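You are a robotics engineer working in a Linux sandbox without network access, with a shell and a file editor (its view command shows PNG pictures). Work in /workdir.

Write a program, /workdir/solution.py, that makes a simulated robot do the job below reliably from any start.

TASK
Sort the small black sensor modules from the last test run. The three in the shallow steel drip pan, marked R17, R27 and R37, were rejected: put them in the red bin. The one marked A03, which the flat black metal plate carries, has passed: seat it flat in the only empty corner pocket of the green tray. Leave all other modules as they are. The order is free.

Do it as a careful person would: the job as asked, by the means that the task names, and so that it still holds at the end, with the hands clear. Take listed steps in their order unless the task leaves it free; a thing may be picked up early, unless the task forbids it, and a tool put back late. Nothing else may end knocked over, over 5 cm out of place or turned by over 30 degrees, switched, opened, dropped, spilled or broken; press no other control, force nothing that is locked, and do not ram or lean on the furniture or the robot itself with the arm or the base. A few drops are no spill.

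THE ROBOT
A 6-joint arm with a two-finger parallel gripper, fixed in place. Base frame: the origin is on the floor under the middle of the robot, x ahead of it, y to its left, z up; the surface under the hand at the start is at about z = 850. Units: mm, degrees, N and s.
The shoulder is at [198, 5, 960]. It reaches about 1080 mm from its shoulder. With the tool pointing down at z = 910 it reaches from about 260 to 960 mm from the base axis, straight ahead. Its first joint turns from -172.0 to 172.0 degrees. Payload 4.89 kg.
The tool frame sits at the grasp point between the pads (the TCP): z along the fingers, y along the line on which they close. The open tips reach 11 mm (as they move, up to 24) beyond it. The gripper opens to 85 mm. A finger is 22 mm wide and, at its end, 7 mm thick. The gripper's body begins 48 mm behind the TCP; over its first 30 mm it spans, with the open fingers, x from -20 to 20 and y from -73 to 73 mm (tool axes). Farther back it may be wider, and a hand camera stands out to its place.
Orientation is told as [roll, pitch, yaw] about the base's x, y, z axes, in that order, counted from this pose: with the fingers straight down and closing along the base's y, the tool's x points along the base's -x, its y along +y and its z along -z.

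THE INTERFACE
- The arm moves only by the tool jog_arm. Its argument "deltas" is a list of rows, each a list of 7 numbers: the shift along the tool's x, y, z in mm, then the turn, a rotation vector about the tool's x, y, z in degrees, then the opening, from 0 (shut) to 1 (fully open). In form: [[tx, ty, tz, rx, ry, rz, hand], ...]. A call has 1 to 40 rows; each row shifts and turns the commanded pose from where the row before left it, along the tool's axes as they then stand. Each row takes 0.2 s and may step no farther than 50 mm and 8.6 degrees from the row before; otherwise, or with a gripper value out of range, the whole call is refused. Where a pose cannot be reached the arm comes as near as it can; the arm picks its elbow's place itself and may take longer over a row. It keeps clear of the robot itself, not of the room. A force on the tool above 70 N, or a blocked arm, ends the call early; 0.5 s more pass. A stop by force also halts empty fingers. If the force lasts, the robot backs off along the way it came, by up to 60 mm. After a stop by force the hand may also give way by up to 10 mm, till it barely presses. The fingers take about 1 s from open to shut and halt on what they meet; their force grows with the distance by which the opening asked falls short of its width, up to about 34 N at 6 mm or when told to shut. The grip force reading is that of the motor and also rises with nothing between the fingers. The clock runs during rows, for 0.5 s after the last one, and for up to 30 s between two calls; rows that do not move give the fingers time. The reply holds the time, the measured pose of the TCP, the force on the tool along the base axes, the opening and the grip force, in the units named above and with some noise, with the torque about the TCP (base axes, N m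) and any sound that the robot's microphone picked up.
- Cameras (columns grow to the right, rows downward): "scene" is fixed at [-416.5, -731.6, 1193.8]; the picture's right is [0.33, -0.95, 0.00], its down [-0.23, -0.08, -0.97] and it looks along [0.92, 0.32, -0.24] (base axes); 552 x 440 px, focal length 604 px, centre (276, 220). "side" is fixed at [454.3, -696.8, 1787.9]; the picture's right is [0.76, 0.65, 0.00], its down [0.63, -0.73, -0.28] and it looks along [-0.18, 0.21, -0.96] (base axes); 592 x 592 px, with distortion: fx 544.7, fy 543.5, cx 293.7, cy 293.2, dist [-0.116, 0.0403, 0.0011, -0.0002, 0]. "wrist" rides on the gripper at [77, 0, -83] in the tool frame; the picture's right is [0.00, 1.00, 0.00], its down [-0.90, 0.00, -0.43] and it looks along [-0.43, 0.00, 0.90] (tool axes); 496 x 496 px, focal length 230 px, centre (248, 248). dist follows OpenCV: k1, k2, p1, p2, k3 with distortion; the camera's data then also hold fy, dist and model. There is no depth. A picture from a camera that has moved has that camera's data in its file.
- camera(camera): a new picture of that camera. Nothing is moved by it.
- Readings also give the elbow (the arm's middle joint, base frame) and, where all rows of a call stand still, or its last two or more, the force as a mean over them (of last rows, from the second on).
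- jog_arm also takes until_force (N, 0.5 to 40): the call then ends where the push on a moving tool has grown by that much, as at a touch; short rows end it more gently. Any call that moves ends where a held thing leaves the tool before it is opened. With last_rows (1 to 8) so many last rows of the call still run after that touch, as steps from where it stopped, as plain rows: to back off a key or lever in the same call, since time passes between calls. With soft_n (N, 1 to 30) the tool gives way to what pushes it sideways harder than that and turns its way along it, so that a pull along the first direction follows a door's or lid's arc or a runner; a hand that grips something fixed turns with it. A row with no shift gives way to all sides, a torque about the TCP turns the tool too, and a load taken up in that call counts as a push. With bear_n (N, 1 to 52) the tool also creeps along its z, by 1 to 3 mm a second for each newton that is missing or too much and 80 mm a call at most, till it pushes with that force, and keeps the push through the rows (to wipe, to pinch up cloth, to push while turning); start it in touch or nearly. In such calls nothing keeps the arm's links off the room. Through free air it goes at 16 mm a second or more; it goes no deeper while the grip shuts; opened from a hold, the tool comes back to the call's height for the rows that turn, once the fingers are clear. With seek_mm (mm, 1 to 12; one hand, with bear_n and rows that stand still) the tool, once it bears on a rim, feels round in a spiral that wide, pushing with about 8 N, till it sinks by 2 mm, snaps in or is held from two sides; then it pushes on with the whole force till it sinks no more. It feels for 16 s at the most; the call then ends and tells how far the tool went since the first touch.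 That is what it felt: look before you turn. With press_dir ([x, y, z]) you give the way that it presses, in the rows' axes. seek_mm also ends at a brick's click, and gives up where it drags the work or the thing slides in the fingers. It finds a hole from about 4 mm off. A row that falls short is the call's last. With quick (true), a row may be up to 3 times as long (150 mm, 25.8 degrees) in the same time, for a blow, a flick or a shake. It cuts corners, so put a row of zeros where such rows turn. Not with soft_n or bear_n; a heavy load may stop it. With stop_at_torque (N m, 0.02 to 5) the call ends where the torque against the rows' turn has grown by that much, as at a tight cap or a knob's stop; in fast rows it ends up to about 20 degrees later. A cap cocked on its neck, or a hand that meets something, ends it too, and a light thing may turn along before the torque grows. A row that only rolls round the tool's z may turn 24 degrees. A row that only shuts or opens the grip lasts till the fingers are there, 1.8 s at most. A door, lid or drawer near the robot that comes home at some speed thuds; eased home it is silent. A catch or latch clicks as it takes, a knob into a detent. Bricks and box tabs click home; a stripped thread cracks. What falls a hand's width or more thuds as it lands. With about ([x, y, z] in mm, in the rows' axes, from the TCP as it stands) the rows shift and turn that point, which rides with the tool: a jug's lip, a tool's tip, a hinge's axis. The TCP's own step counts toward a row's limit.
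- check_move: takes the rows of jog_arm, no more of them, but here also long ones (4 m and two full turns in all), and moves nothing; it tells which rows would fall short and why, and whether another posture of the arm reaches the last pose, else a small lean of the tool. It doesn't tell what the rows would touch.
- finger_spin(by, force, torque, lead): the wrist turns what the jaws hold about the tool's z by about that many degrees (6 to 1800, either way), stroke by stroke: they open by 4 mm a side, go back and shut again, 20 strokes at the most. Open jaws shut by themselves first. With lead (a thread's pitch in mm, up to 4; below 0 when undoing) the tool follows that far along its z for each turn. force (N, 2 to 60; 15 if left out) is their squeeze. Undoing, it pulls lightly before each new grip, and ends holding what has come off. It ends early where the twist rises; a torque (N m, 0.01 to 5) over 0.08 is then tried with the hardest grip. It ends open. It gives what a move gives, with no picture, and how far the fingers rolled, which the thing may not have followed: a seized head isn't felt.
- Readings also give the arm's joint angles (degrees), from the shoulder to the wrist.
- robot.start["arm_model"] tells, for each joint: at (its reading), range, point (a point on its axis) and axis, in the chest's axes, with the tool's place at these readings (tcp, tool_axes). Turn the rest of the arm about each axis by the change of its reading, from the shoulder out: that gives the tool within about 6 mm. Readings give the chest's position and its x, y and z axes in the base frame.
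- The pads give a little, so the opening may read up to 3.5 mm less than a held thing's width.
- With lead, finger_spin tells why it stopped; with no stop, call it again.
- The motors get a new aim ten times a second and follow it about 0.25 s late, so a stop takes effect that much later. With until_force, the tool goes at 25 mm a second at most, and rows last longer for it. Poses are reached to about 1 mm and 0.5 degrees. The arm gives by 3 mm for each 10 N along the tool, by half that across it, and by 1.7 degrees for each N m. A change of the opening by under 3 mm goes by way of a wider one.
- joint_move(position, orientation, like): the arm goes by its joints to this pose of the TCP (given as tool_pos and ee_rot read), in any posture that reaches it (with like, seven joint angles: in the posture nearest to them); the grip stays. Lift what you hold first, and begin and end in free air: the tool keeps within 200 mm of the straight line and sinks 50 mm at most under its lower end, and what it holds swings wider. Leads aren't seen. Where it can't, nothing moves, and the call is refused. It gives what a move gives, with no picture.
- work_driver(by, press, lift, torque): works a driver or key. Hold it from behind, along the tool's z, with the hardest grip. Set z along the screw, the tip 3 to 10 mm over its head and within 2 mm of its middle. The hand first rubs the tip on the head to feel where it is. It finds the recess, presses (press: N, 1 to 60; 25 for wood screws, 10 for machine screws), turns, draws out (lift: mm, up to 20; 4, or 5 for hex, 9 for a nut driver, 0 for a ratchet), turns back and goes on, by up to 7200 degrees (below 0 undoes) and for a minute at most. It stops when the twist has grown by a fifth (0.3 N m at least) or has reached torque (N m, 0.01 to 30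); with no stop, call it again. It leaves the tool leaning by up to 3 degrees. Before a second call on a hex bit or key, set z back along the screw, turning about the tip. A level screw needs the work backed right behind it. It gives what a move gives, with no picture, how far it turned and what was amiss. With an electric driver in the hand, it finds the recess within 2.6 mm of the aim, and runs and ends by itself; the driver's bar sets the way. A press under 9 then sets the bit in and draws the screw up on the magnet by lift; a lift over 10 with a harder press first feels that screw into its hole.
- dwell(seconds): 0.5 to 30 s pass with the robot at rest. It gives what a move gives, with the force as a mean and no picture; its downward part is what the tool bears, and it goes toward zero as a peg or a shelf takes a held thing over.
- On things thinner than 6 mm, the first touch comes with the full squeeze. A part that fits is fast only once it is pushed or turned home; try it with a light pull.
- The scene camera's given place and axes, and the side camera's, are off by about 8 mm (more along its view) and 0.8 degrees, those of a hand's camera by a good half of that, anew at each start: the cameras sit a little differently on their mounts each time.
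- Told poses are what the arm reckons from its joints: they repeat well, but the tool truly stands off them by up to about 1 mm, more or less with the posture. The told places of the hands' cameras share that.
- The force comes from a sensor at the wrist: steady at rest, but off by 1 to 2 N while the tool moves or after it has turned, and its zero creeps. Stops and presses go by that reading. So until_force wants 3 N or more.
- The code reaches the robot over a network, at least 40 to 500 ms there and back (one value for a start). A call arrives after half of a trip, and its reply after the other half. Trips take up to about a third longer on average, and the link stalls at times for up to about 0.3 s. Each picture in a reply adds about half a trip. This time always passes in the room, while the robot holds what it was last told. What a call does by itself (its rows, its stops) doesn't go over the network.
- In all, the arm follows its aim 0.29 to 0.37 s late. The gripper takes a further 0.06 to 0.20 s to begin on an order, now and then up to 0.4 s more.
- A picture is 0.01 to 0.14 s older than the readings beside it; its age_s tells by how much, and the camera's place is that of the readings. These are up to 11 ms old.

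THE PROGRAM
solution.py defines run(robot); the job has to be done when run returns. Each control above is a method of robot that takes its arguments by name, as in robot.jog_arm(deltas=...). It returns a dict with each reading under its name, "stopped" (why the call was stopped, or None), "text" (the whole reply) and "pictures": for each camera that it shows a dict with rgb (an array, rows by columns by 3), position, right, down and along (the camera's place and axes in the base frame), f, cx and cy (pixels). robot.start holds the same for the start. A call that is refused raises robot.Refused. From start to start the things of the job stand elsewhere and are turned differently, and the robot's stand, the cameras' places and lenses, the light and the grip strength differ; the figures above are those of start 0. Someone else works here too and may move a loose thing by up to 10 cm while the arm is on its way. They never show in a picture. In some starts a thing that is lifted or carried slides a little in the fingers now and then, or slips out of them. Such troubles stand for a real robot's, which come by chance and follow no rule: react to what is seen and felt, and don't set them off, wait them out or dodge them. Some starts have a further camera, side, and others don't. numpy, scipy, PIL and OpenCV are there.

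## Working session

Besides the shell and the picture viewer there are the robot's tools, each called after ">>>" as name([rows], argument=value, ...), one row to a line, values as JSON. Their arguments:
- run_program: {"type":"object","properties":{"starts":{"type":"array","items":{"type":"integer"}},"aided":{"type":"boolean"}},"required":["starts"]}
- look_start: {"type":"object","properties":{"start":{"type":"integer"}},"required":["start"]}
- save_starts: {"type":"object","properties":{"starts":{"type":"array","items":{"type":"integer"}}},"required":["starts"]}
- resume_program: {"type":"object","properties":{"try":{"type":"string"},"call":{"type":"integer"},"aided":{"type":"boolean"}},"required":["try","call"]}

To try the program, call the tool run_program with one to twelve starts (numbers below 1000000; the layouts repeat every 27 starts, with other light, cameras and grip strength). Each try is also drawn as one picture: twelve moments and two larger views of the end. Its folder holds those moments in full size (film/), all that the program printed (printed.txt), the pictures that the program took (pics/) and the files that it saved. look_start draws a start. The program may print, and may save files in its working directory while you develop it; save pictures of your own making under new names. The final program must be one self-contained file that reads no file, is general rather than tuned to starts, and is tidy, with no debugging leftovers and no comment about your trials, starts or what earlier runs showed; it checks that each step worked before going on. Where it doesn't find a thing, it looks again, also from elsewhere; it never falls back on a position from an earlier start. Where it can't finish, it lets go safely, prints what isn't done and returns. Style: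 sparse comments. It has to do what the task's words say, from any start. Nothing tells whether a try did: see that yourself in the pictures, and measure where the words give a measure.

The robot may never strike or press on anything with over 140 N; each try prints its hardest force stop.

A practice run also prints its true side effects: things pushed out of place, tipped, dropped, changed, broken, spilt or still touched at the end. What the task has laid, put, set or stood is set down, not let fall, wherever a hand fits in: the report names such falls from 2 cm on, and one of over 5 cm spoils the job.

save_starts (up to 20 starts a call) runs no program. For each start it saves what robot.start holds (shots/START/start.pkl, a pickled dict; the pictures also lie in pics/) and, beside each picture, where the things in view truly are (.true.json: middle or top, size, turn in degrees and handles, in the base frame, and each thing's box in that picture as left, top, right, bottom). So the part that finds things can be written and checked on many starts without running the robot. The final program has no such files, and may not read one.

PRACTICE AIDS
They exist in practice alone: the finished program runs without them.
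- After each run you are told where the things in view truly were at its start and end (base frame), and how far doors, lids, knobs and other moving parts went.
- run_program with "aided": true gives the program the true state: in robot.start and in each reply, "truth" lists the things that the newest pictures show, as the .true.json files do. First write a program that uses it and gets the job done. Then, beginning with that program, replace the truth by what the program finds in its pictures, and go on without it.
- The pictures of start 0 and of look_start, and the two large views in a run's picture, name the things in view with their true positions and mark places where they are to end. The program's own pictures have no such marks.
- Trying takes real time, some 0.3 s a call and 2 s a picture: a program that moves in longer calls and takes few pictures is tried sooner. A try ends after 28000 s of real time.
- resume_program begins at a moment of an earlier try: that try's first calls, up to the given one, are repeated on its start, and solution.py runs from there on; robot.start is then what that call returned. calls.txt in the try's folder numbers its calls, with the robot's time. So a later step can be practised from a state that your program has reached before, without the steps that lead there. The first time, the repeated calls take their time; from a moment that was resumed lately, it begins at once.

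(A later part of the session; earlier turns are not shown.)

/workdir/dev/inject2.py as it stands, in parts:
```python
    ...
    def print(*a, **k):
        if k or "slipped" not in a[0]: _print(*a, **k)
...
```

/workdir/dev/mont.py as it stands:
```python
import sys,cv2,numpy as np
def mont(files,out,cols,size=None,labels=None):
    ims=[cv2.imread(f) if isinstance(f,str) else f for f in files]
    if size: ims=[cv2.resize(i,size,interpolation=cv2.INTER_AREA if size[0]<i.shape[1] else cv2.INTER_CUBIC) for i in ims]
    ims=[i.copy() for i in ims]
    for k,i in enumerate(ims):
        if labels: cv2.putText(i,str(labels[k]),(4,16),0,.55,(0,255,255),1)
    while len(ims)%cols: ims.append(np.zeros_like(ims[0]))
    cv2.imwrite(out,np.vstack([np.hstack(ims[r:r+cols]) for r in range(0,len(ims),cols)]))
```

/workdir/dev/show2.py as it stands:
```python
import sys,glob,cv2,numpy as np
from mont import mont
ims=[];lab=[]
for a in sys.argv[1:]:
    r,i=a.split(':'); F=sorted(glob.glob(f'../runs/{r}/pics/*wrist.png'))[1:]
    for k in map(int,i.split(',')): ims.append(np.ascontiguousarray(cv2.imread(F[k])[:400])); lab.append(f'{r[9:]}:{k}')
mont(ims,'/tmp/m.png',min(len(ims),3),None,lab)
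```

>>> run_program(starts=[64,65,66,67,68,69,70,71,72,73,74,75])

```text
start 64: the program ran to its end; ended at 192 s after 92 calls; force stops 0; side effects: none; picture: runs/019_start64/film.png
truly, at the start (base frame, mm): rejected sensor module middle [368.0, -339.0, 858.0], turned -135.0 degrees; red reject bin middle [644.0, -503.0, 875.0], turned 59.0 degrees; rejected sensor module middle [347.0, -375.0, 858.0], turned -135.0 degrees; rejected sensor module middle [304.0, -389.0, 858.0], turned -135.0 degrees; sensor module middle [184.0, -495.0, 857.0], turned -135.0 degrees; green tray front left pocket top [270.0, -632.0, 853.0], turned -135.0 degrees; steel drip pan middle [339.0, -368.0, 854.0], turned -135.0 degrees; hex key middle [347.0, -573.0, 852.0], turned -115.0 degrees; foam swab middle [417.0, -591.0, 854.0], turned -120.0 degrees; black shim plate middle [184.0, -495.0, 851.0], turned -135.0 degrees; sensor module middle [327.0, -689.0, 857.0], turned -135.0 degrees; sensor module middle [301.0, -714.0, 857.0], turned -135.0 degrees; green module tray middle [260.0, -699.0, 854.0], turned -135.0 degrees; sensor module middle [276.0, -739.0, 857.0], turned -135.0 degrees; sensor module middle [194.0, -709.0, 857.0], turned -135.0 degrees; sensor module middle [250.0, -765.0, 857.0], turned -135.0 degrees
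truly, at the end (base frame, mm): rejected sensor module middle [640.0, -496.0, 857.0], turned -114.0 degrees; red reject bin middle [644.0, -503.0, 875.0], turned 59.0 degrees; rejected sensor module middle [621.0, -527.0, 857.0], turned -114.0 degrees; rejected sensor module middle [624.0, -561.0, 857.0], turned -121.0 degrees; sensor module middle [271.0, -632.0, 857.0], turned -135.0 degrees; green tray front left pocket top [270.0, -632.0, 853.0], turned -135.0 degrees; sensor module middle [301.0, -714.0, 857.0], turned -135.0 degrees; sensor module middle [327.0, -689.0, 857.0], turned -135.0 degrees; sensor module middle [276.0, -739.0, 857.0], turned -135.0 degrees; green module tray middle [260.0, -699.0, 854.0], turned -135.0 degrees; sensor module middle [250.0, -765.0, 857.0], turned -135.0 degrees; sensor module middle [194.0, -709.0, 857.0], turned -135.0 degrees; antistatic dust brush middle [311.0, -785.0, 854.0], turned -123.0 degrees; hex key middle [347.0, -573.0, 852.0], turned -115.0 degrees; sensor module middle [203.0, -812.0, 857.0], turned -135.0 degrees; sensor module middle [175.0, -784.0, 857.0], turned -135.0 degrees
truly, parts that move: left station flow knob turns from 0 (shut) to 270 (open) degrees: 0 at the start, 0 to 0 on the way, 0 at the end; left station pusher slides from 0 (shut) to 24 (open) mm: 0 at the start, 0 to 0 on the way, 0 at the end; right station flow knob turns from 0 (shut) to 270 (open) degrees: 0 at the start, 0 to 0 on the way, 0 at the end; left station micrometer knob turns from 0 (shut) to 4320 (open) degrees: 0 at the start, 0 to 0 on the way, 0 at the end
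Done: the rejected modules are in the red bin and A03 is seated in the green tray.

start 65: the program ran to its end; ended at 188 s after 96 calls; force stops 0; side effects: none; picture: runs/019_start65/film.png
truly, at the start (base frame, mm): rejected sensor module middle [332.0, -445.0, 858.0], turned -135.0 degrees; red reject bin middle [755.0, -443.0, 875.0], turned 156.0 degrees; rejected sensor module middle [311.0, -481.0, 858.0], turned -135.0 degrees; rejected sensor module middle [269.0, -495.0, 858.0], turned -135.0 degrees; sensor module middle [149.0, -601.0, 857.0], turned -135.0 degrees; green tray front left pocket top [235.0, -738.0, 853.0], turned -135.0 degrees; steel drip pan middle [304.0, -474.0, 854.0], turned -135.0 degrees
truly, at the end (base frame, mm): rejected sensor module middle [733.0, -438.0, 857.0], turned -41.0 degrees; red reject bin middle [755.0, -443.0, 875.0], turned 156.0 degrees; rejected sensor module middle [794.0, -461.0, 857.0], turned -42.0 degrees; rejected sensor module middle [762.0, -448.0, 857.0], turned -39.0 degrees; sensor module middle [235.0, -739.0, 857.0], turned -135.0 degrees; green tray front left pocket top [235.0, -738.0, 853.0], turned -135.0 degrees; sensor module middle [266.0, -820.0, 857.0], turned -135.0 degrees; sensor module middle [240.0, -846.0, 857.0], turned -135.0 degrees; sensor module middle [291.0, -795.0, 857.0], turned -135.0 degrees; green module tray middle [225.0, -805.0, 854.0], turned -135.0 degrees; sensor module middle [215.0, -871.0, 857.0], turned -135.0 degrees; sensor module middle [159.0, -815.0, 857.0], turned -135.0 degrees; antistatic dust brush middle [276.0, -891.0, 854.0], turned -123.0 degrees; sensor module middle [168.0, -918.0, 857.0], turned -135.0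 degrees; sensor module middle [139.0, -890.0, 857.0], turned -135.0 degrees; hex key middle [311.0, -679.0, 852.0], turned -115.0 degrees
truly, parts that move: left station flow knob turns from 0 (shut) to 270 (open) degrees: 0 at the start, 0 to 0 on the way, 0 at the end; left station pusher slides from 0 (shut) to 24 (open) mm: 0 at the start, 0 to 0 on the way, 0 at the end
Done: the rejected modules are in the red bin and A03 is seated in the green tray.

start 66: the program ran to its end; ended at 214 s after 103 calls; force stops 0; side effects: none; picture: runs/019_start66/film.png
truly, at the start (base frame, mm): rejected sensor module middle [403.0, -445.0, 858.0], turned -135.0 degrees; red reject bin middle [613.0, -762.0, 875.0], turned 55.0 degrees; rejected sensor module middle [382.0, -481.0, 858.0], turned -135.0 degrees; rejected sensor module middle [340.0, -495.0, 858.0], turned -135.0 degrees; sensor module middle [219.0, -601.0, 857.0], turned -135.0 degrees; green tray front left pocket top [306.0, -738.0, 853.0], turned -135.0 degrees; black shim plate middle [219.0, -601.0, 851.0], turned -135.0 degrees; steel drip pan middle [375.0, -474.0, 854.0], turned -135.0 degrees
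truly, at the end (base frame, mm): rejected sensor module middle [629.0, -750.0, 857.0], turned -141.0 degrees; red reject bin middle [613.0, -762.0, 875.0], turned 55.0 degrees; rejected sensor module middle [607.0, -775.0, 857.0], turned -125.0 degrees; rejected sensor module middle [567.0, -801.0, 857.0], turned 142.0 degrees; sensor module middle [307.0, -739.0, 857.0], turned -135.0 degrees; green tray front left pocket top [306.0, -738.0, 853.0], turned -135.0 degrees; sensor module middle [337.0, -820.0, 857.0], turned -135.0 degrees; sensor module middle [362.0, -795.0, 857.0], turned -135.0 degrees; sensor module middle [311.0, -845.0, 857.0], turned -135.0 degrees; green module tray middle [296.0, -805.0, 854.0], turned -135.0 degrees; sensor module middle [286.0, -871.0, 857.0], turned -135.0 degrees; sensor module middle [229.0, -815.0, 857.0], turned -135.0 degrees; antistatic dust brush middle [347.0, -891.0, 854.0], turned -123.0 degrees; hex key middle [382.0, -679.0, 852.0], turned -115.0 degrees; sensor module middle [238.0, -918.0, 857.0], turned -135.0 degrees; sensor module middle [210.0, -890.0, 857.0], turned -135.0 degrees
truly, parts that move: left station flow knob turns from 0 (shut) to 270 (open) degrees: 0 at the start, 0 to 0 on the way, 0 at the end; right station flow knob turns from 0 (shut) to 270 (open) degrees: 0 at the start, 0 to 0 on the way, 0 at the end; left station micrometer knob turns from 0 (shut) to 4320 (open) degrees: 0 at the start, 0 to 0 on the way, 0 at the end; top drawer slides from 0 (shut) to 380 (open) mm: 0 at the start, 0 to 0 on the way, 0 at the end; middle drawer slides from 0 (shut) to 380 (open) mm: 0 at the start, 0 to 0 on the way, 0 at the end; left station pusher slides from 0 (shut) to 24 (open) mm: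 0 at the start, 0 to 0 on the way, 0 at the end
Trying again: a module is no longer where it was seen.
Done: the rejected modules are in the red bin and A03 is seated in the green tray.

start 67: the program ran to its end; ended at 166 s after 92 calls; force stops 0; side effects: none; picture: runs/019_start67/film.png
truly, at the start (base frame, mm): rejected sensor module middle [332.0, -445.0, 858.0], turned -135.0 degrees; red reject bin middle [593.0, -700.0, 875.0], turned -119.0 degrees; rejected sensor module middle [311.0, -481.0, 858.0], turned -135.0 degrees; rejected sensor module middle [269.0, -495.0, 858.0], turned -135.0 degrees; sensor module middle [149.0, -601.0, 857.0], turned -135.0 degrees; green tray front left pocket top [235.0, -738.0, 853.0], turned -135.0 degrees; steel drip pan middle [304.0, -474.0, 854.0], turned -135.0 degrees; black shim plate middle [149.0, -601.0, 851.0], turned -135.0 degrees; hex key middle [311.0, -679.0, 852.0], turned -115.0 degrees; foam swab middle [382.0, -697.0, 854.0], turned -120.0 degrees; top drawer middle [453.0, -387.0, 706.0], slid to 0.0 (shut 0.0, open 380.0)
truly, at the end (base frame, mm): rejected sensor module middle [604.0, -668.0, 857.0], turned -128.0 degrees; red reject bin middle [593.0, -700.0, 875.0], turned -119.0 degrees; rejected sensor module middle [588.0, -701.0, 857.0], turned -113.0 degrees; rejected sensor module middle [569.0, -732.0, 857.0], turned -113.0 degrees; sensor module middle [235.0, -740.0, 857.0], turned -135.0 degrees; green tray front left pocket top [235.0, -738.0, 853.0], turned -135.0 degrees; sensor module middle [266.0, -820.0, 857.0], turned -135.0 degrees; sensor module middle [240.0, -845.0, 857.0], turned -135.0 degrees; sensor module middle [291.0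, -795.0, 857.0], turned -135.0 degrees; green module tray middle [225.0, -805.0, 854.0], turned -135.0 degrees; sensor module middle [215.0, -871.0, 857.0], turned -135.0 degrees; sensor module middle [159.0, -815.0, 857.0], turned -135.0 degrees; antistatic dust brush middle [276.0, -891.0, 854.0], turned -123.0 degrees; sensor module middle [168.0, -918.0, 857.0], turned -135.0 degrees; sensor module middle [139.0, -890.0, 857.0], turned -135.0 degrees; hex key middle [311.0, -679.0, 852.0], turned -115.0 degrees
truly, parts that move: top drawer slides from 0 (shut) to 380 (open) mm: 0 at the start, 0 to 0 on the way, 0 at the end; left station flow knob turns from 0 (shut) to 270 (open) degrees: 0 at the start, 0 to 0 on the way, 0 at the end; left station pusher slides from 0 (shut) to 24 (open) mm: 0 at the start, 0 to 0 on the way, 0 at the end; left station micrometer knob turns from 0 (shut) to 4320 (open) degrees: 0 at the start, 0 to 0 on the way, 0 at the end; middle drawer slides from 0 (shut) to 380 (open) mm: 0 at the start, 0 to 0 on the way, 0 at the end; right station flow knob turns from 0 (shut) to 270 (open) degrees: 0 at the start, 0 to 0 on the way, 0 at the end
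Done: the rejected modules are in the red bin and A03 is seated in the green tray.

start 68: the program ran to its end; ended at 255 s after 109 calls; force stops 0; side effects: none; picture: runs/019_start68/film.png
truly, at the start (base frame, mm): rejected sensor module middle [368.0, -481.0, 858.0], turned -135.0 degrees; red reject bin middle [696.0, -542.0, 875.0], turned -147.0 degrees; rejected sensor module middle [347.0, -516.0, 858.0], turned -135.0 degrees; rejected sensor module middle [304.0, -530.0, 858.0], turned -135.0 degrees; sensor module middle [184.0, -636.0, 857.0], turned -135.0 degrees; green tray front left pocket top [270.0, -774.0, 853.0], turned -135.0 degrees; sensor module middle [70.0, -974.0, 857.0], turned -135.0 degrees; sensor module middle [96.0, -948.0, 857.0], turned -135.0 degrees; sensor module middle [121.0, -923.0, 857.0], turned -135.0 degrees; red main switch middle [38.0, -1045.0, 905.0], turned to 90.0 degrees (shut 0.0, open 90.0); sensor module middle [147.0, -897.0, 857.0], turned -135.0 degrees; blue air valve middle [-5.0, -1089.0, 905.0], turned to 90.0 degrees (shut 0.0, open 90.0); sensor module middle [98.0, -1002.0, 857.0], turned -135.0 degrees; sensor module middle [124.0, -976.0, 857.0], turned -135.0 degrees; sensor module middle [194.0, -850.0, 857.0], turned -135.0 degrees; sensor module middle [149.0, -951.0, 857.0], turned -135.0 degrees
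truly, at the end (base frame, mm): rejected sensor module middle [640.0, -577.0, 857.0], turned -160.0 degrees; red reject bin middle [696.0, -542.0, 875.0], turned -147.0 degrees; rejected sensor module middle [679.0, -555.0, 857.0], turned -127.0 degrees; rejected sensor module middle [707.0, -537.0, 857.0], turned -125.0 degrees; sensor module middle [271.0, -774.0, 857.0], turned -135.0 degrees; green tray front left pocket top [270.0, -774.0, 853.0], turned -135.0 degrees; sensor module middle [301.0, -855.0, 857.0], turned -135.0 degrees; sensor module middle [327.0, -830.0, 857.0], turned -135.0 degrees; sensor module middle [276.0, -881.0, 857.0], turned -135.0 degrees; green module tray middle [260.0, -840.0, 854.0], turned -135.0 degrees; sensor module middle [250.0, -906.0, 857.0], turned -135.0 degrees; sensor module middle [194.0, -850.0, 857.0], turned -135.0 degrees; antistatic dust brush middle [311.0, -926.0, 854.0], turned -123.0 degrees; hex key middle [347.0, -714.0, 852.0], turned -115.0 degrees; sensor module middle [203.0, -954.0, 857.0], turned -135.0 degrees; sensor module middle [175.0, -926.0, 857.0], turned -135.0 degrees
truly, parts that move: red main switch turns from 0 (shut) to 90 (open) degrees: 90 at the start, 90 to 90 on the way, 90 at the end; blue air valve turns from 0 (shut) to 90 (open) degrees: 90 at the start, 90 to 90 on the way, 90 at the end; left station flow knob turns from 0 (shut) to 270 (open) degrees: 0 at the start, 0 to 0 on the way, 0 at the end; top drawer slides from 0 (shut) to 380 (open) mm: 0 at the start, 0 to 0 on the way, 0 at the end; left station pusher slides from 0 (shut) to 24 (open) mm: 0 at the start, 0 to 0 on the way, 0 at the end; middle drawer slides from 0 (shut) to 380 (open) mm: 0 at the start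, 0 to 0 on the way, 0 at the end; left station micrometer knob turns from 0 (shut) to 4320 (open) degrees: 0 at the start, 0 to 0 on the way, 0 at the end
Trying again: the module slipped out of the fingers.
Done: the rejected modules are in the red bin and A03 is seated in the green tray.

start 69: the program ran to its end; ended at 177 s after 96 calls; force stops 0; side effects: none; picture: runs/019_start69/film.png
truly, at the start (base frame, mm): rejected sensor module middle [297.0, -410.0, 858.0], turned -135.0 degrees; red reject bin middle [702.0, -450.0, 875.0], turned -93.0 degrees; rejected sensor module middle [276.0, -445.0, 858.0], turned -135.0 degrees; rejected sensor module middle [233.0, -460.0, 858.0], turned -135.0 degrees; sensor module middle [113.0, -566.0, 857.0], turned -135.0 degrees; green tray front left pocket top [200.0, -703.0, 853.0], turned -135.0 degrees; steel drip pan middle [269.0, -438.0, 854.0], turned -135.0 degrees; black shim plate middle [113.0, -566.0, 851.0], turned -135.0 degrees; hex key middle [276.0, -643.0, 852.0], turned -115.0 degrees; foam swab middle [347.0, -662.0, 854.0], turned -120.0 degrees; sensor module middle [256.0, -759.0, 857.0], turned -135.0 degrees; green module tray middle [190.0, -769.0, 854.0], turned -135.0 degrees; sensor module middle [231.0, -785.0, 857.0], turned -135.0 degrees; sensor module middle [123.0, -779.0, 857.0], turned -135.0 degrees; sensor module middle [205.0, -810.0, 857.0], turned -135.0 degrees
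truly, at the end (base frame, mm): rejected sensor module middle [694.0, -463.0, 857.0], turned -91.0 degrees; red reject bin middle [702.0, -450.0, 875.0], turned -93.0 degrees; rejected sensor module middle [696.0, -432.0, 857.0], turned -91.0 degrees; rejected sensor module middle [691.0, -497.0, 857.0], turned -90.0 degrees; sensor module middle [201.0, -704.0, 857.0], turned -135.0 degrees; green tray front left pocket top [200.0, -703.0, 853.0], turned -135.0 degrees; sensor module middle [231.0, -785.0, 857.0], turned -135.0 degrees; sensor module middle [205.0, -810.0, 857.0], turned -135.0 degrees; sensor module middle [256.0, -759.0, 857.0], turned -135.0 degrees; green module tray middle [190.0, -769.0, 854.0], turned -135.0 degrees; sensor module middle [180.0, -836.0, 857.0], turned -135.0 degrees; sensor module middle [123.0, -779.0, 857.0], turned -135.0 degrees; antistatic dust brush middle [241.0, -856.0, 854.0], turned -123.0 degrees; sensor module middle [132.0, -883.0, 857.0], turned -135.0 degrees; sensor module middle [104.0, -855.0, 857.0], turned -135.0 degrees; hex key middle [276.0, -643.0, 852.0], turned -115.0 degrees
truly, parts that move: left station flow knob turns from 0 (shut) to 270 (open) degrees: 0 at the start, 0 to 0 on the way, 0 at the end; left station pusher slides from 0 (shut) to 24 (open) mm: 0 at the start, 0 to 0 on the way, 0 at the end
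Done: the rejected modules are in the red bin and A03 is seated in the green tray.

start 70: the program ran to its end; ended at 169 s after 92 calls; force stops 0; side effects: none; picture: runs/019_start70/film.png
truly, at the start (base frame, mm): rejected sensor module middle [332.0, -375.0, 858.0], turned -135.0 degrees; red reject bin middle [541.0, -542.0, 875.0], turned 18.0 degrees; rejected sensor module middle [311.0, -410.0, 858.0], turned -135.0 degrees; rejected sensor module middle [269.0, -424.0, 858.0], turned -135.0 degrees; sensor module middle [149.0, -530.0, 857.0], turned -135.0 degrees; green tray front left pocket top [235.0, -668.0, 853.0], turned -135.0 degrees; black shim plate middle [149.0, -530.0, 851.0], turned -135.0 degrees; hex key middle [311.0, -608.0, 852.0], turned -115.0 degrees; steel drip pan middle [304.0, -403.0, 854.0], turned -135.0 degrees; sensor module middle [159.0, -744.0, 857.0], turned -135.0 degrees; green module tray middle [225.0, -734.0, 854.0], turned -135.0 degrees; sensor module middle [291.0, -724.0, 857.0], turned -135.0 degrees; sensor module middle [266.0, -749.0, 857.0], turned -135.0 degrees; foam swab middle [382.0, -627.0, 854.0], turned -120.0 degrees; sensor module middle [240.0, -775.0, 857.0], turned -135.0 degrees; sensor module middle [111.0, -791.0, 857.0], turned -135.0 degrees
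truly, at the end (base frame, mm): rejected sensor module middle [511.0, -549.0, 857.0], turned -150.0 degrees; red reject bin middle [541.0, -542.0, 875.0], turned 18.0 degrees; rejected sensor module middle [547.0, -536.0, 857.0], turned -151.0 degrees; rejected sensor module middle [581.0, -525.0, 857.0], turned -148.0 degrees; sensor module middle [235.0, -667.0, 857.0], turned -135.0 degrees; green tray front left pocket top [235.0, -668.0, 853.0], turned -135.0 degrees; sensor module middle [266.0, -749.0, 857.0], turned -135.0 degrees; sensor module middle [291.0, -724.0, 857.0], turned -135.0 degrees; sensor module middle [240.0, -775.0, 857.0], turned -135.0 degrees; green module tray middle [225.0, -734.0, 854.0], turned -135.0 degrees; sensor module middle [215.0, -800.0, 857.0], turned -135.0 degrees; sensor module middle [159.0, -744.0, 857.0], turned -135.0 degrees; antistatic dust brush middle [276.0, -820.0, 854.0], turned -123.0 degrees; hex key middle [311.0, -608.0, 852.0], turned -115.0 degrees; sensor module middle [168.0, -848.0, 857.0], turned -135.0 degrees; sensor module middle [139.0, -820.0, 857.0], turned -135.0 degrees
truly, parts that move: top drawer slides from 0 (shut) to 380 (open) mm: 0 at the start, 0 to 0 on the way, 0 at the end; left station flow knob turns from 0 (shut) to 270 (open) degrees: 0 at the start, 0 to 0 on the way, 0 at the end; middle drawer slides from 0 (shut) to 380 (open) mm: 0 at the start, 0 to 0 on the way, 0 at the end; left station pusher slides from 0 (shut) to 24 (open) mm: 0 at the start, 0 to 0 on the way, 0 at the end; left station micrometer knob turns from 0 (shut) to 4320 (open) degrees: 0 at the start, 0 to 0 on the way, 0 at the end
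Done: the rejected modules are in the red bin and A03 is seated in the green tray.

start 71: the program ran to its end; ended at 207 s after 92 calls; force stops 0; side effects: none; picture: runs/019_start71/film.png
truly, at the start (base frame, mm): rejected sensor module middle [368.0, -481.0, 858.0], turned -135.0 degrees; red reject bin middle [614.0, -715.0, 875.0], turned -105.0 degrees; rejected sensor module middle [346.0, -516.0, 858.0], turned -135.0 degrees; rejected sensor module middle [304.0, -530.0, 858.0], turned -135.0 degrees; sensor module middle [184.0, -636.0, 857.0], turned -135.0 degrees; green tray front left pocket top [270.0, -774.0, 853.0], turned -135.0 degrees; steel drip pan middle [339.0, -509.0, 854.0], turned -135.0 degrees
truly, at the end (base frame, mm): rejected sensor module middle [617.0, -677.0, 857.0], turned -111.0 degrees; red reject bin middle [614.0, -715.0, 875.0], turned -105.0 degrees; rejected sensor module middle [612.0, -714.0, 857.0], turned -111.0 degrees; rejected sensor module middle [608.0, -750.0, 857.0], turned -110.0 degrees; sensor module middle [271.0, -775.0, 857.0], turned -135.0 degrees; green tray front left pocket top [270.0, -774.0, 853.0], turned -135.0 degrees; sensor module middle [301.0, -855.0, 857.0], turned -135.0 degrees; sensor module middle [327.0, -830.0, 857.0], turned -135.0 degrees; sensor module middle [276.0, -881.0, 857.0], turned -135.0 degrees; green module tray middle [260.0, -840.0, 854.0], turned -135.0 degrees; sensor module middle [250.0, -906.0, 857.0], turned -135.0 degrees; sensor module middle [194.0, -850.0, 857.0], turned -135.0 degrees; antistatic dust brush middle [311.0, -926.0, 854.0], turned -123.0 degrees; hex key middle [346.0, -714.0, 852.0], turned -115.0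 degrees; sensor module middle [203.0, -954.0, 857.0], turned -135.0 degrees; sensor module middle [175.0, -926.0, 857.0], turned -135.0 degrees
truly, parts that move: left station flow knob turns from 0 (shut) to 270 (open) degrees: 0 at the start, 0 to 0 on the way, 0 at the end; left station pusher slides from 0 (shut) to 24 (open) mm: 0 at the start, 0 to 0 on the way, 0 at the end; left station micrometer knob turns from 0 (shut) to 4320 (open) degrees: 0 at the start, 0 to 0 on the way, 0 at the end; top drawer slides from 0 (shut) to 380 (open) mm: 0 at the start, 0 to 0 on the way, 0 at the end
Done: the rejected modules are in the red bin and A03 is seated in the green tray.

start 72: the program ran to its end; ended at 180 s after 98 calls; force stops 0; side effects: none; picture: runs/019_start72/film.png
truly, at the start (base frame, mm): rejected sensor module middle [403.0, -375.0, 858.0], turned -135.0 degrees; red reject bin middle [588.0, -590.0, 875.0], turned -35.0 degrees; rejected sensor module middle [382.0, -410.0, 858.0], turned -135.0 degrees; rejected sensor module middle [339.0, -424.0, 858.0], turned -135.0 degrees; sensor module middle [219.0, -530.0, 857.0], turned -135.0 degrees; green tray front left pocket top [306.0, -668.0, 853.0], turned -135.0 degrees; black shim plate middle [219.0, -530.0, 851.0], turned -135.0 degrees
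truly, at the end (base frame, mm): rejected sensor module middle [591.0, -590.0, 857.0], turned 153.0 degrees; red reject bin middle [588.0, -590.0, 875.0], turned -35.0 degrees; rejected sensor module middle [560.0, -570.0, 857.0], turned 169.0 degrees; rejected sensor module middle [620.0, -611.0, 857.0], turned -58.0 degrees; sensor module middle [306.0, -668.0, 857.0], turned -134.0 degrees; green tray front left pocket top [306.0, -668.0, 853.0], turned -135.0 degrees; sensor module middle [337.0, -749.0, 857.0], turned -135.0 degrees; sensor module middle [362.0, -724.0, 857.0], turned -135.0 degrees; sensor module middle [311.0, -775.0, 857.0], turned -135.0 degrees; green module tray middle [296.0, -734.0, 854.0], turned -135.0 degrees; sensor module middle [286.0, -800.0, 857.0], turned -135.0 degrees; sensor module middle [229.0, -744.0, 857.0], turned -135.0 degrees; antistatic dust brush middle [347.0, -820.0, 854.0], turned -123.0 degrees; hex key middle [382.0, -608.0, 852.0], turned -115.0 degrees; sensor module middle [238.0, -848.0, 857.0], turned -135.0 degrees; sensor module middle [210.0, -819.0, 857.0], turned -135.0 degrees
truly, parts that move: left station micrometer knob turns from 0 (shut) to 4320 (open) degrees: 0 at the start, 0 to 0 on the way, 0 at the end; right station flow knob turns from 0 (shut) to 270 (open) degrees: 0 at the start, 0 to 0 on the way, 0 at the end
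Trying again: a module is no longer where it was seen.
Done: the rejected modules are in the red bin and A03 is seated in the green tray.

start 73: the program ran to its end; ended at 177 s after 98 calls; force stops 0; side effects: none; picture: runs/019_start73/film.png
truly, at the start (base frame, mm): rejected sensor module middle [368.0, -410.0, 858.0], turned -135.0 degrees; red reject bin middle [610.0, -595.0, 875.0], turned 30.0 degrees; rejected sensor module middle [347.0, -445.0, 858.0], turned -135.0 degrees; rejected sensor module middle [304.0, -460.0, 858.0], turned -135.0 degrees; sensor module middle [184.0, -566.0, 857.0], turned -135.0 degrees; green tray front left pocket top [270.0, -703.0, 853.0], turned -135.0 degrees; steel drip pan middle [339.0, -438.0, 854.0], turned -135.0 degrees; black shim plate middle [184.0, -566.0, 851.0], turned -135.0 degrees; hex key middle [347.0, -643.0, 852.0], turned -115.0 degrees
truly, at the end (base frame, mm): rejected sensor module middle [581.0, -609.0, 857.0], turned -135.0 degrees; red reject bin middle [610.0, -595.0, 875.0], turned 30.0 degrees; rejected sensor module middle [644.0, -572.0, 857.0], turned -135.0 degrees; rejected sensor module middle [612.0, -591.0, 857.0], turned -135.0 degrees; sensor module middle [271.0, -704.0, 857.0], turned -135.0 degrees; green tray front left pocket top [270.0, -703.0, 853.0], turned -135.0 degrees; sensor module middle [301.0, -785.0, 857.0], turned -135.0 degrees; sensor module middle [327.0, -759.0, 857.0], turned -135.0 degrees; sensor module middle [276.0, -810.0, 857.0], turned -135.0 degrees; green module tray middle [260.0, -769.0, 854.0], turned -135.0 degrees; sensor module middle [250.0, -836.0, 857.0], turned -135.0 degrees; sensor module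 middle [194.0, -779.0, 857.0], turned -135.0 degrees; antistatic dust brush middle [311.0, -856.0, 854.0], turned -123.0 degrees; hex key middle [347.0, -643.0, 852.0], turned -115.0 degrees; sensor module middle [203.0, -883.0, 857.0], turned -135.0 degrees; sensor module middle [175.0, -855.0, 857.0], turned -135.0 degrees
truly, parts that move: left station flow knob turns from 0 (shut) to 270 (open) degrees: 0 at the start, 0 to 0 on the way, 0 at the end; left station micrometer knob turns from 0 (shut) to 4320 (open) degrees: 0 at the start, 0 to 0 on the way, 0 at the end; right station flow knob turns from 0 (shut) to 270 (open) degrees: 0 at the start, 0 to 0 on the way, 0 at the end
Trying again: a module is no longer where it was seen.
Done: the rejected modules are in the red bin and A03 is seated in the green tray.

start 74: the program ran to its end; ended at 199 s after 94 calls; force stops 0; side effects: none; picture: runs/019_start74/film.png
truly, at the start (base frame, mm): rejected sensor module middle [332.0, -375.0, 858.0], turned -135.0 degrees; red reject bin middle [556.0, -665.0, 875.0], turned 141.0 degrees; rejected sensor module middle [311.0, -410.0, 858.0], turned -135.0 degrees; rejected sensor module middle [269.0, -424.0, 858.0], turned -135.0 degrees; sensor module middle [149.0, -530.0, 857.0], turned -135.0 degrees; green tray front left pocket top [235.0, -668.0, 853.0], turned -135.0 degrees; steel drip pan middle [304.0, -403.0, 854.0], turned -135.0 degrees
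truly, at the end (base frame, mm): rejected sensor module middle [541.0, -653.0, 857.0], turned 164.0 degrees; red reject bin middle [556.0, -665.0, 875.0], turned 141.0 degrees; rejected sensor module middle [567.0, -675.0, 857.0], turned 163.0 degrees; rejected sensor module middle [596.0, -693.0, 857.0], turned 147.0 degrees; sensor module middle [236.0, -667.0, 857.0], turned -135.0 degrees; green tray front left pocket top [235.0, -668.0, 853.0], turned -135.0 degrees; sensor module middle [266.0, -749.0, 857.0], turned -135.0 degrees; sensor module middle [291.0, -724.0, 857.0], turned -135.0 degrees; sensor module middle [240.0, -775.0, 857.0], turned -135.0 degrees; green module tray middle [225.0, -734.0, 854.0], turned -135.0 degrees; sensor module middle [215.0, -800.0, 857.0], turned -135.0 degrees; sensor module middle [159.0, -744.0, 857.0], turned -135.0 degrees; antistatic dust brush middle [276.0, -820.0, 854.0], turned -123.0 degrees; hex key middle [311.0, -608.0, 852.0], turned -115.0 degrees; sensor module middle [168.0, -848.0, 857.0], turned -135.0 degrees; sensor module middle [139.0, -820.0, 857.0], turned -135.0 degrees
truly, parts that move: left station flow knob turns from 0 (shut) to 270 (open) degrees: 0 at the start, 0 to 0 on the way, 0 at the end; right station flow knob turns from 0 (shut) to 270 (open) degrees: 0 at the start, 0 to 0 on the way, 0 at the end; left station micrometer knob turns from 0 (shut) to 4320 (open) degrees: 0 at the start, 0 to 0 on the way, 0 at the end; left station pusher slides from 0 (shut) to 24 (open) mm: 0 at the start, 0 to 0 on the way, 0 at the end
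Done: the rejected modules are in the red bin and A03 is seated in the green tray.

start 75: the program ran to its end; ended at 188 s after 103 calls; force stops 0; side effects: none; picture: runs/019_start75/film.png
truly, at the start (base frame, mm): rejected sensor module middle [403.0, -445.0, 858.0], turned -135.0 degrees; red reject bin middle [851.0, -523.0, 875.0], turned -177.0 degrees; rejected sensor module middle [382.0, -481.0, 858.0], turned -135.0 degrees; rejected sensor module middle [339.0, -495.0, 858.0], turned -135.0 degrees; sensor module middle [219.0, -601.0, 857.0], turned -135.0 degrees; green tray front left pocket top [306.0, -738.0, 853.0], turned -135.0 degrees; steel drip pan middle [375.0, -474.0, 854.0], turned -135.0 degrees
truly, at the end (base frame, mm): rejected sensor module middle [874.0, -531.0, 857.0], turned -154.0 degrees; red reject bin middle [851.0, -523.0, 875.0], turned -177.0 degrees; rejected sensor module middle [909.0, -520.0, 857.0], turned -153.0 degrees; rejected sensor module middle [843.0, -527.0, 857.0], turned -154.0 degrees; sensor module middle [305.0, -739.0, 857.0], turned -136.0 degrees; green tray front left pocket top [306.0, -738.0, 853.0], turned -135.0 degrees; sensor module middle [336.0, -820.0, 857.0], turned -135.0 degrees; sensor module middle [362.0, -795.0, 857.0], turned -135.0 degrees; sensor module middle [311.0, -846.0, 857.0], turned -135.0 degrees; green module tray middle [296.0, -805.0, 854.0], turned -135.0 degrees; sensor module middle [286.0, -871.0, 857.0], turned -135.0 degrees; sensor module middle [229.0, -815.0, 857.0], turned -135.0 degrees; antistatic dust brush middle [346.0, -891.0, 854.0], turned -123.0 degrees; hex key middle [382.0, -679.0, 852.0], turned -115.0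 degrees; sensor module middle [238.0, -918.0, 857.0], turned -135.0 degrees; sensor module middle [210.0, -890.0, 857.0], turned -135.0 degrees
truly, parts that move: left station flow knob turns from 0 (shut) to 270 (open) degrees: 0 at the start, 0 to 0 on the way, 0 at the end; left station pusher slides from 0 (shut) to 24 (open) mm: 0 at the start, 0 to 0 on the way, 0 at the end
Trying again: a module is no longer where it was seen.
Done: the rejected modules are in the red bin and A03 is seated in the green tray.
```

```bash
cd /workdir; python - <<'E'
import numpy as np
R={64:((644,-503,59),[(640,-496),(621,-527),(624,-561)],(1,0)),65:((755,-443,156),[(733,-438),(794,-461),(762,-448)],(0,-1)),
66:((613,-762,55),[(629,-750),(607,-775),(567,-801)],(1,-1)),67:((593,-700,-119),[(604,-668),(588,-701),(569,-732)],(0,-2)),
68:((696,-542,-147),[(640,-577),(679,-555),(707,-537)],(1,0)),69:((702,-450,-93),[(694,-463),(696,-432),(691,-497)],(1,-1)),
70:((541,-542,18),[(511,-549),(547,-536),(581,-525)],(0,1)),71:((614,-715,-105),[(617,-677),(612,-714),(608,-750)],(1,-1)),
72:((588,-590,-35),[(591,-590),(560,-570),(620,-611)],(0,0)),73:((610,-595,30),[(581,-609),(644,-572),(612,-591)],(1,-1)),
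74:((556,-665,141),[(541,-653),(567,-675),(596,-693)],(1,1)),75:((851,-523,-177),[(874,-531),(909,-520),(843,-527)],(-1,-1))}
for s,((x,y,a),M,d) in R.items():
    c,n=np.cos(np.radians(a)),np.sin(np.radians(a)); L=(np.array(M)-(x,y))@np.array([[c,-n],[n,c]])
    print(s,abs(L).max(0).round(),round(np.hypot(*d),1),end=' | ')
E
echo; grep -n -i -E 'left the tool|thud' runs/019_start*/calls.txt | cut -c1-260; sed -n 1,3p runs/019_start68/calls.txt | cut -c1-200
```

```text
64 [60. 13.] 1.0 | 65 [43.  4.] 1.0 | 66 [58. 15.] 1.4 | 67 [40.  6.] 2.0 | 68 [66.  2.] 1.0 | 69 [48.  9.] 1.4 | 70 [43.  4.] 1.0 | 71 [37.  7.] 1.4 | 72 [38.  2.] 0.0 | 73 [41.  3.] 1.4 | 74 [49.  3.] 1.4 | 75 [58.  9.] 1.4 | 
1 4.8 s jog_arm
2 5.2 s camera
3 9.8 s jog_arm
```

View /workdir/runs/019_start68/film.png

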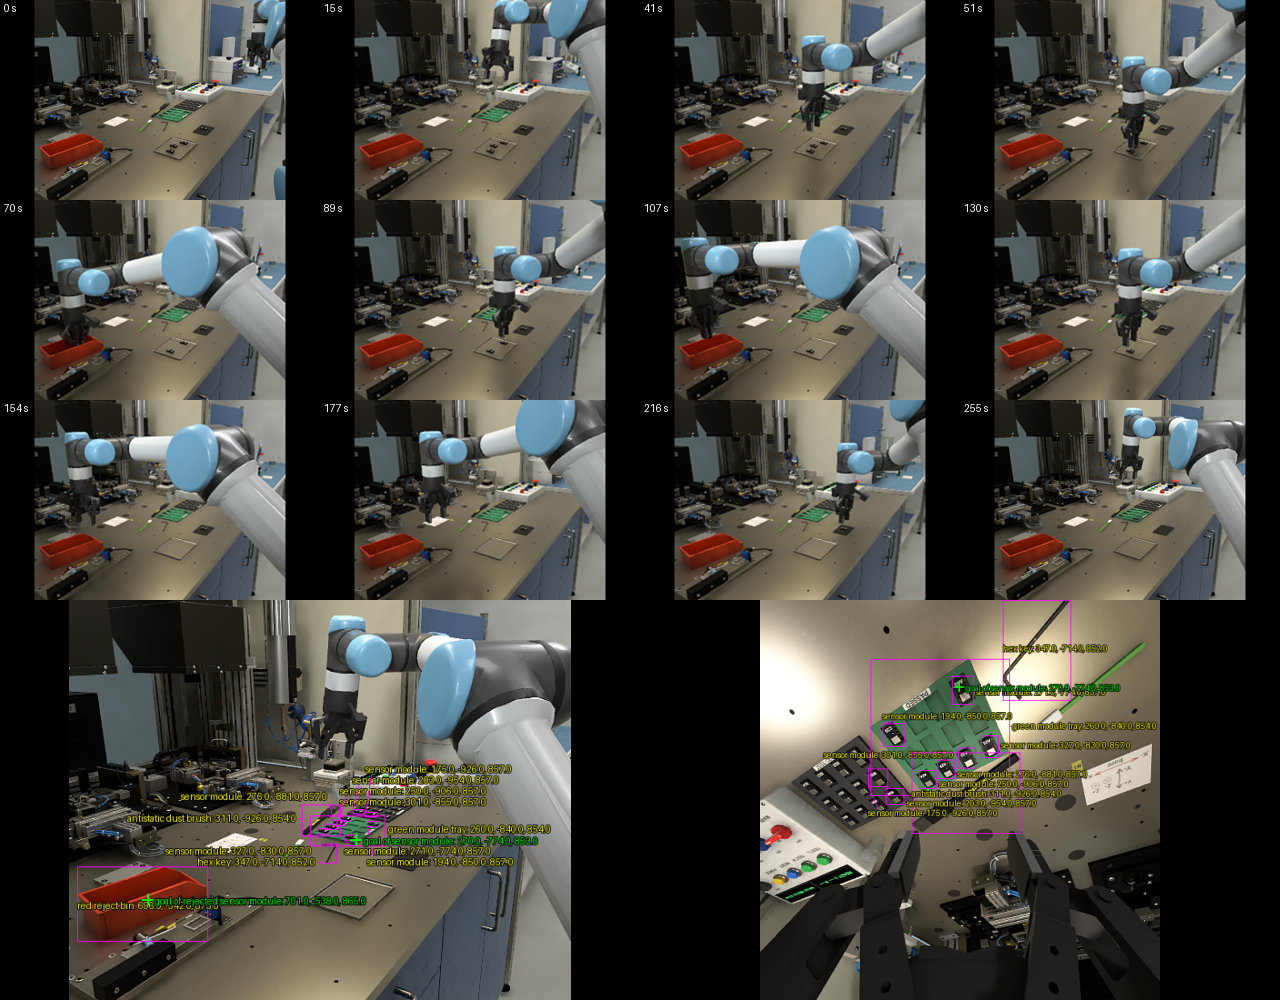

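```bash
cd /workdir/dev; sed -n 62,76p ../runs/019_start68/calls.txt | tr '\n' ';'; python show2.py 019_start68:15,16,17; python -c "
import cv2; m=cv2.imread('/tmp/m.png'); cv2.imwrite('/tmp/m.png',cv2.resize(m,None,fx=.75,fy=.75))"
```

```text
62 139.9 s jog_arm;63 141.8 s jog_arm;64 145.6 s jog_arm;65 148.9 s jog_arm;66 153.9 s jog_arm;67 154.5 s camera;68 158.9 s jog_arm;69 159.4 s camera;70 163.6 s jog_arm;71 164.1 s camera;72 170.2 s jog_arm;73 170.7 s camera;74 176.6 s jog_arm;75 177.2 s camera;76 181.8 s jog_arm;
```

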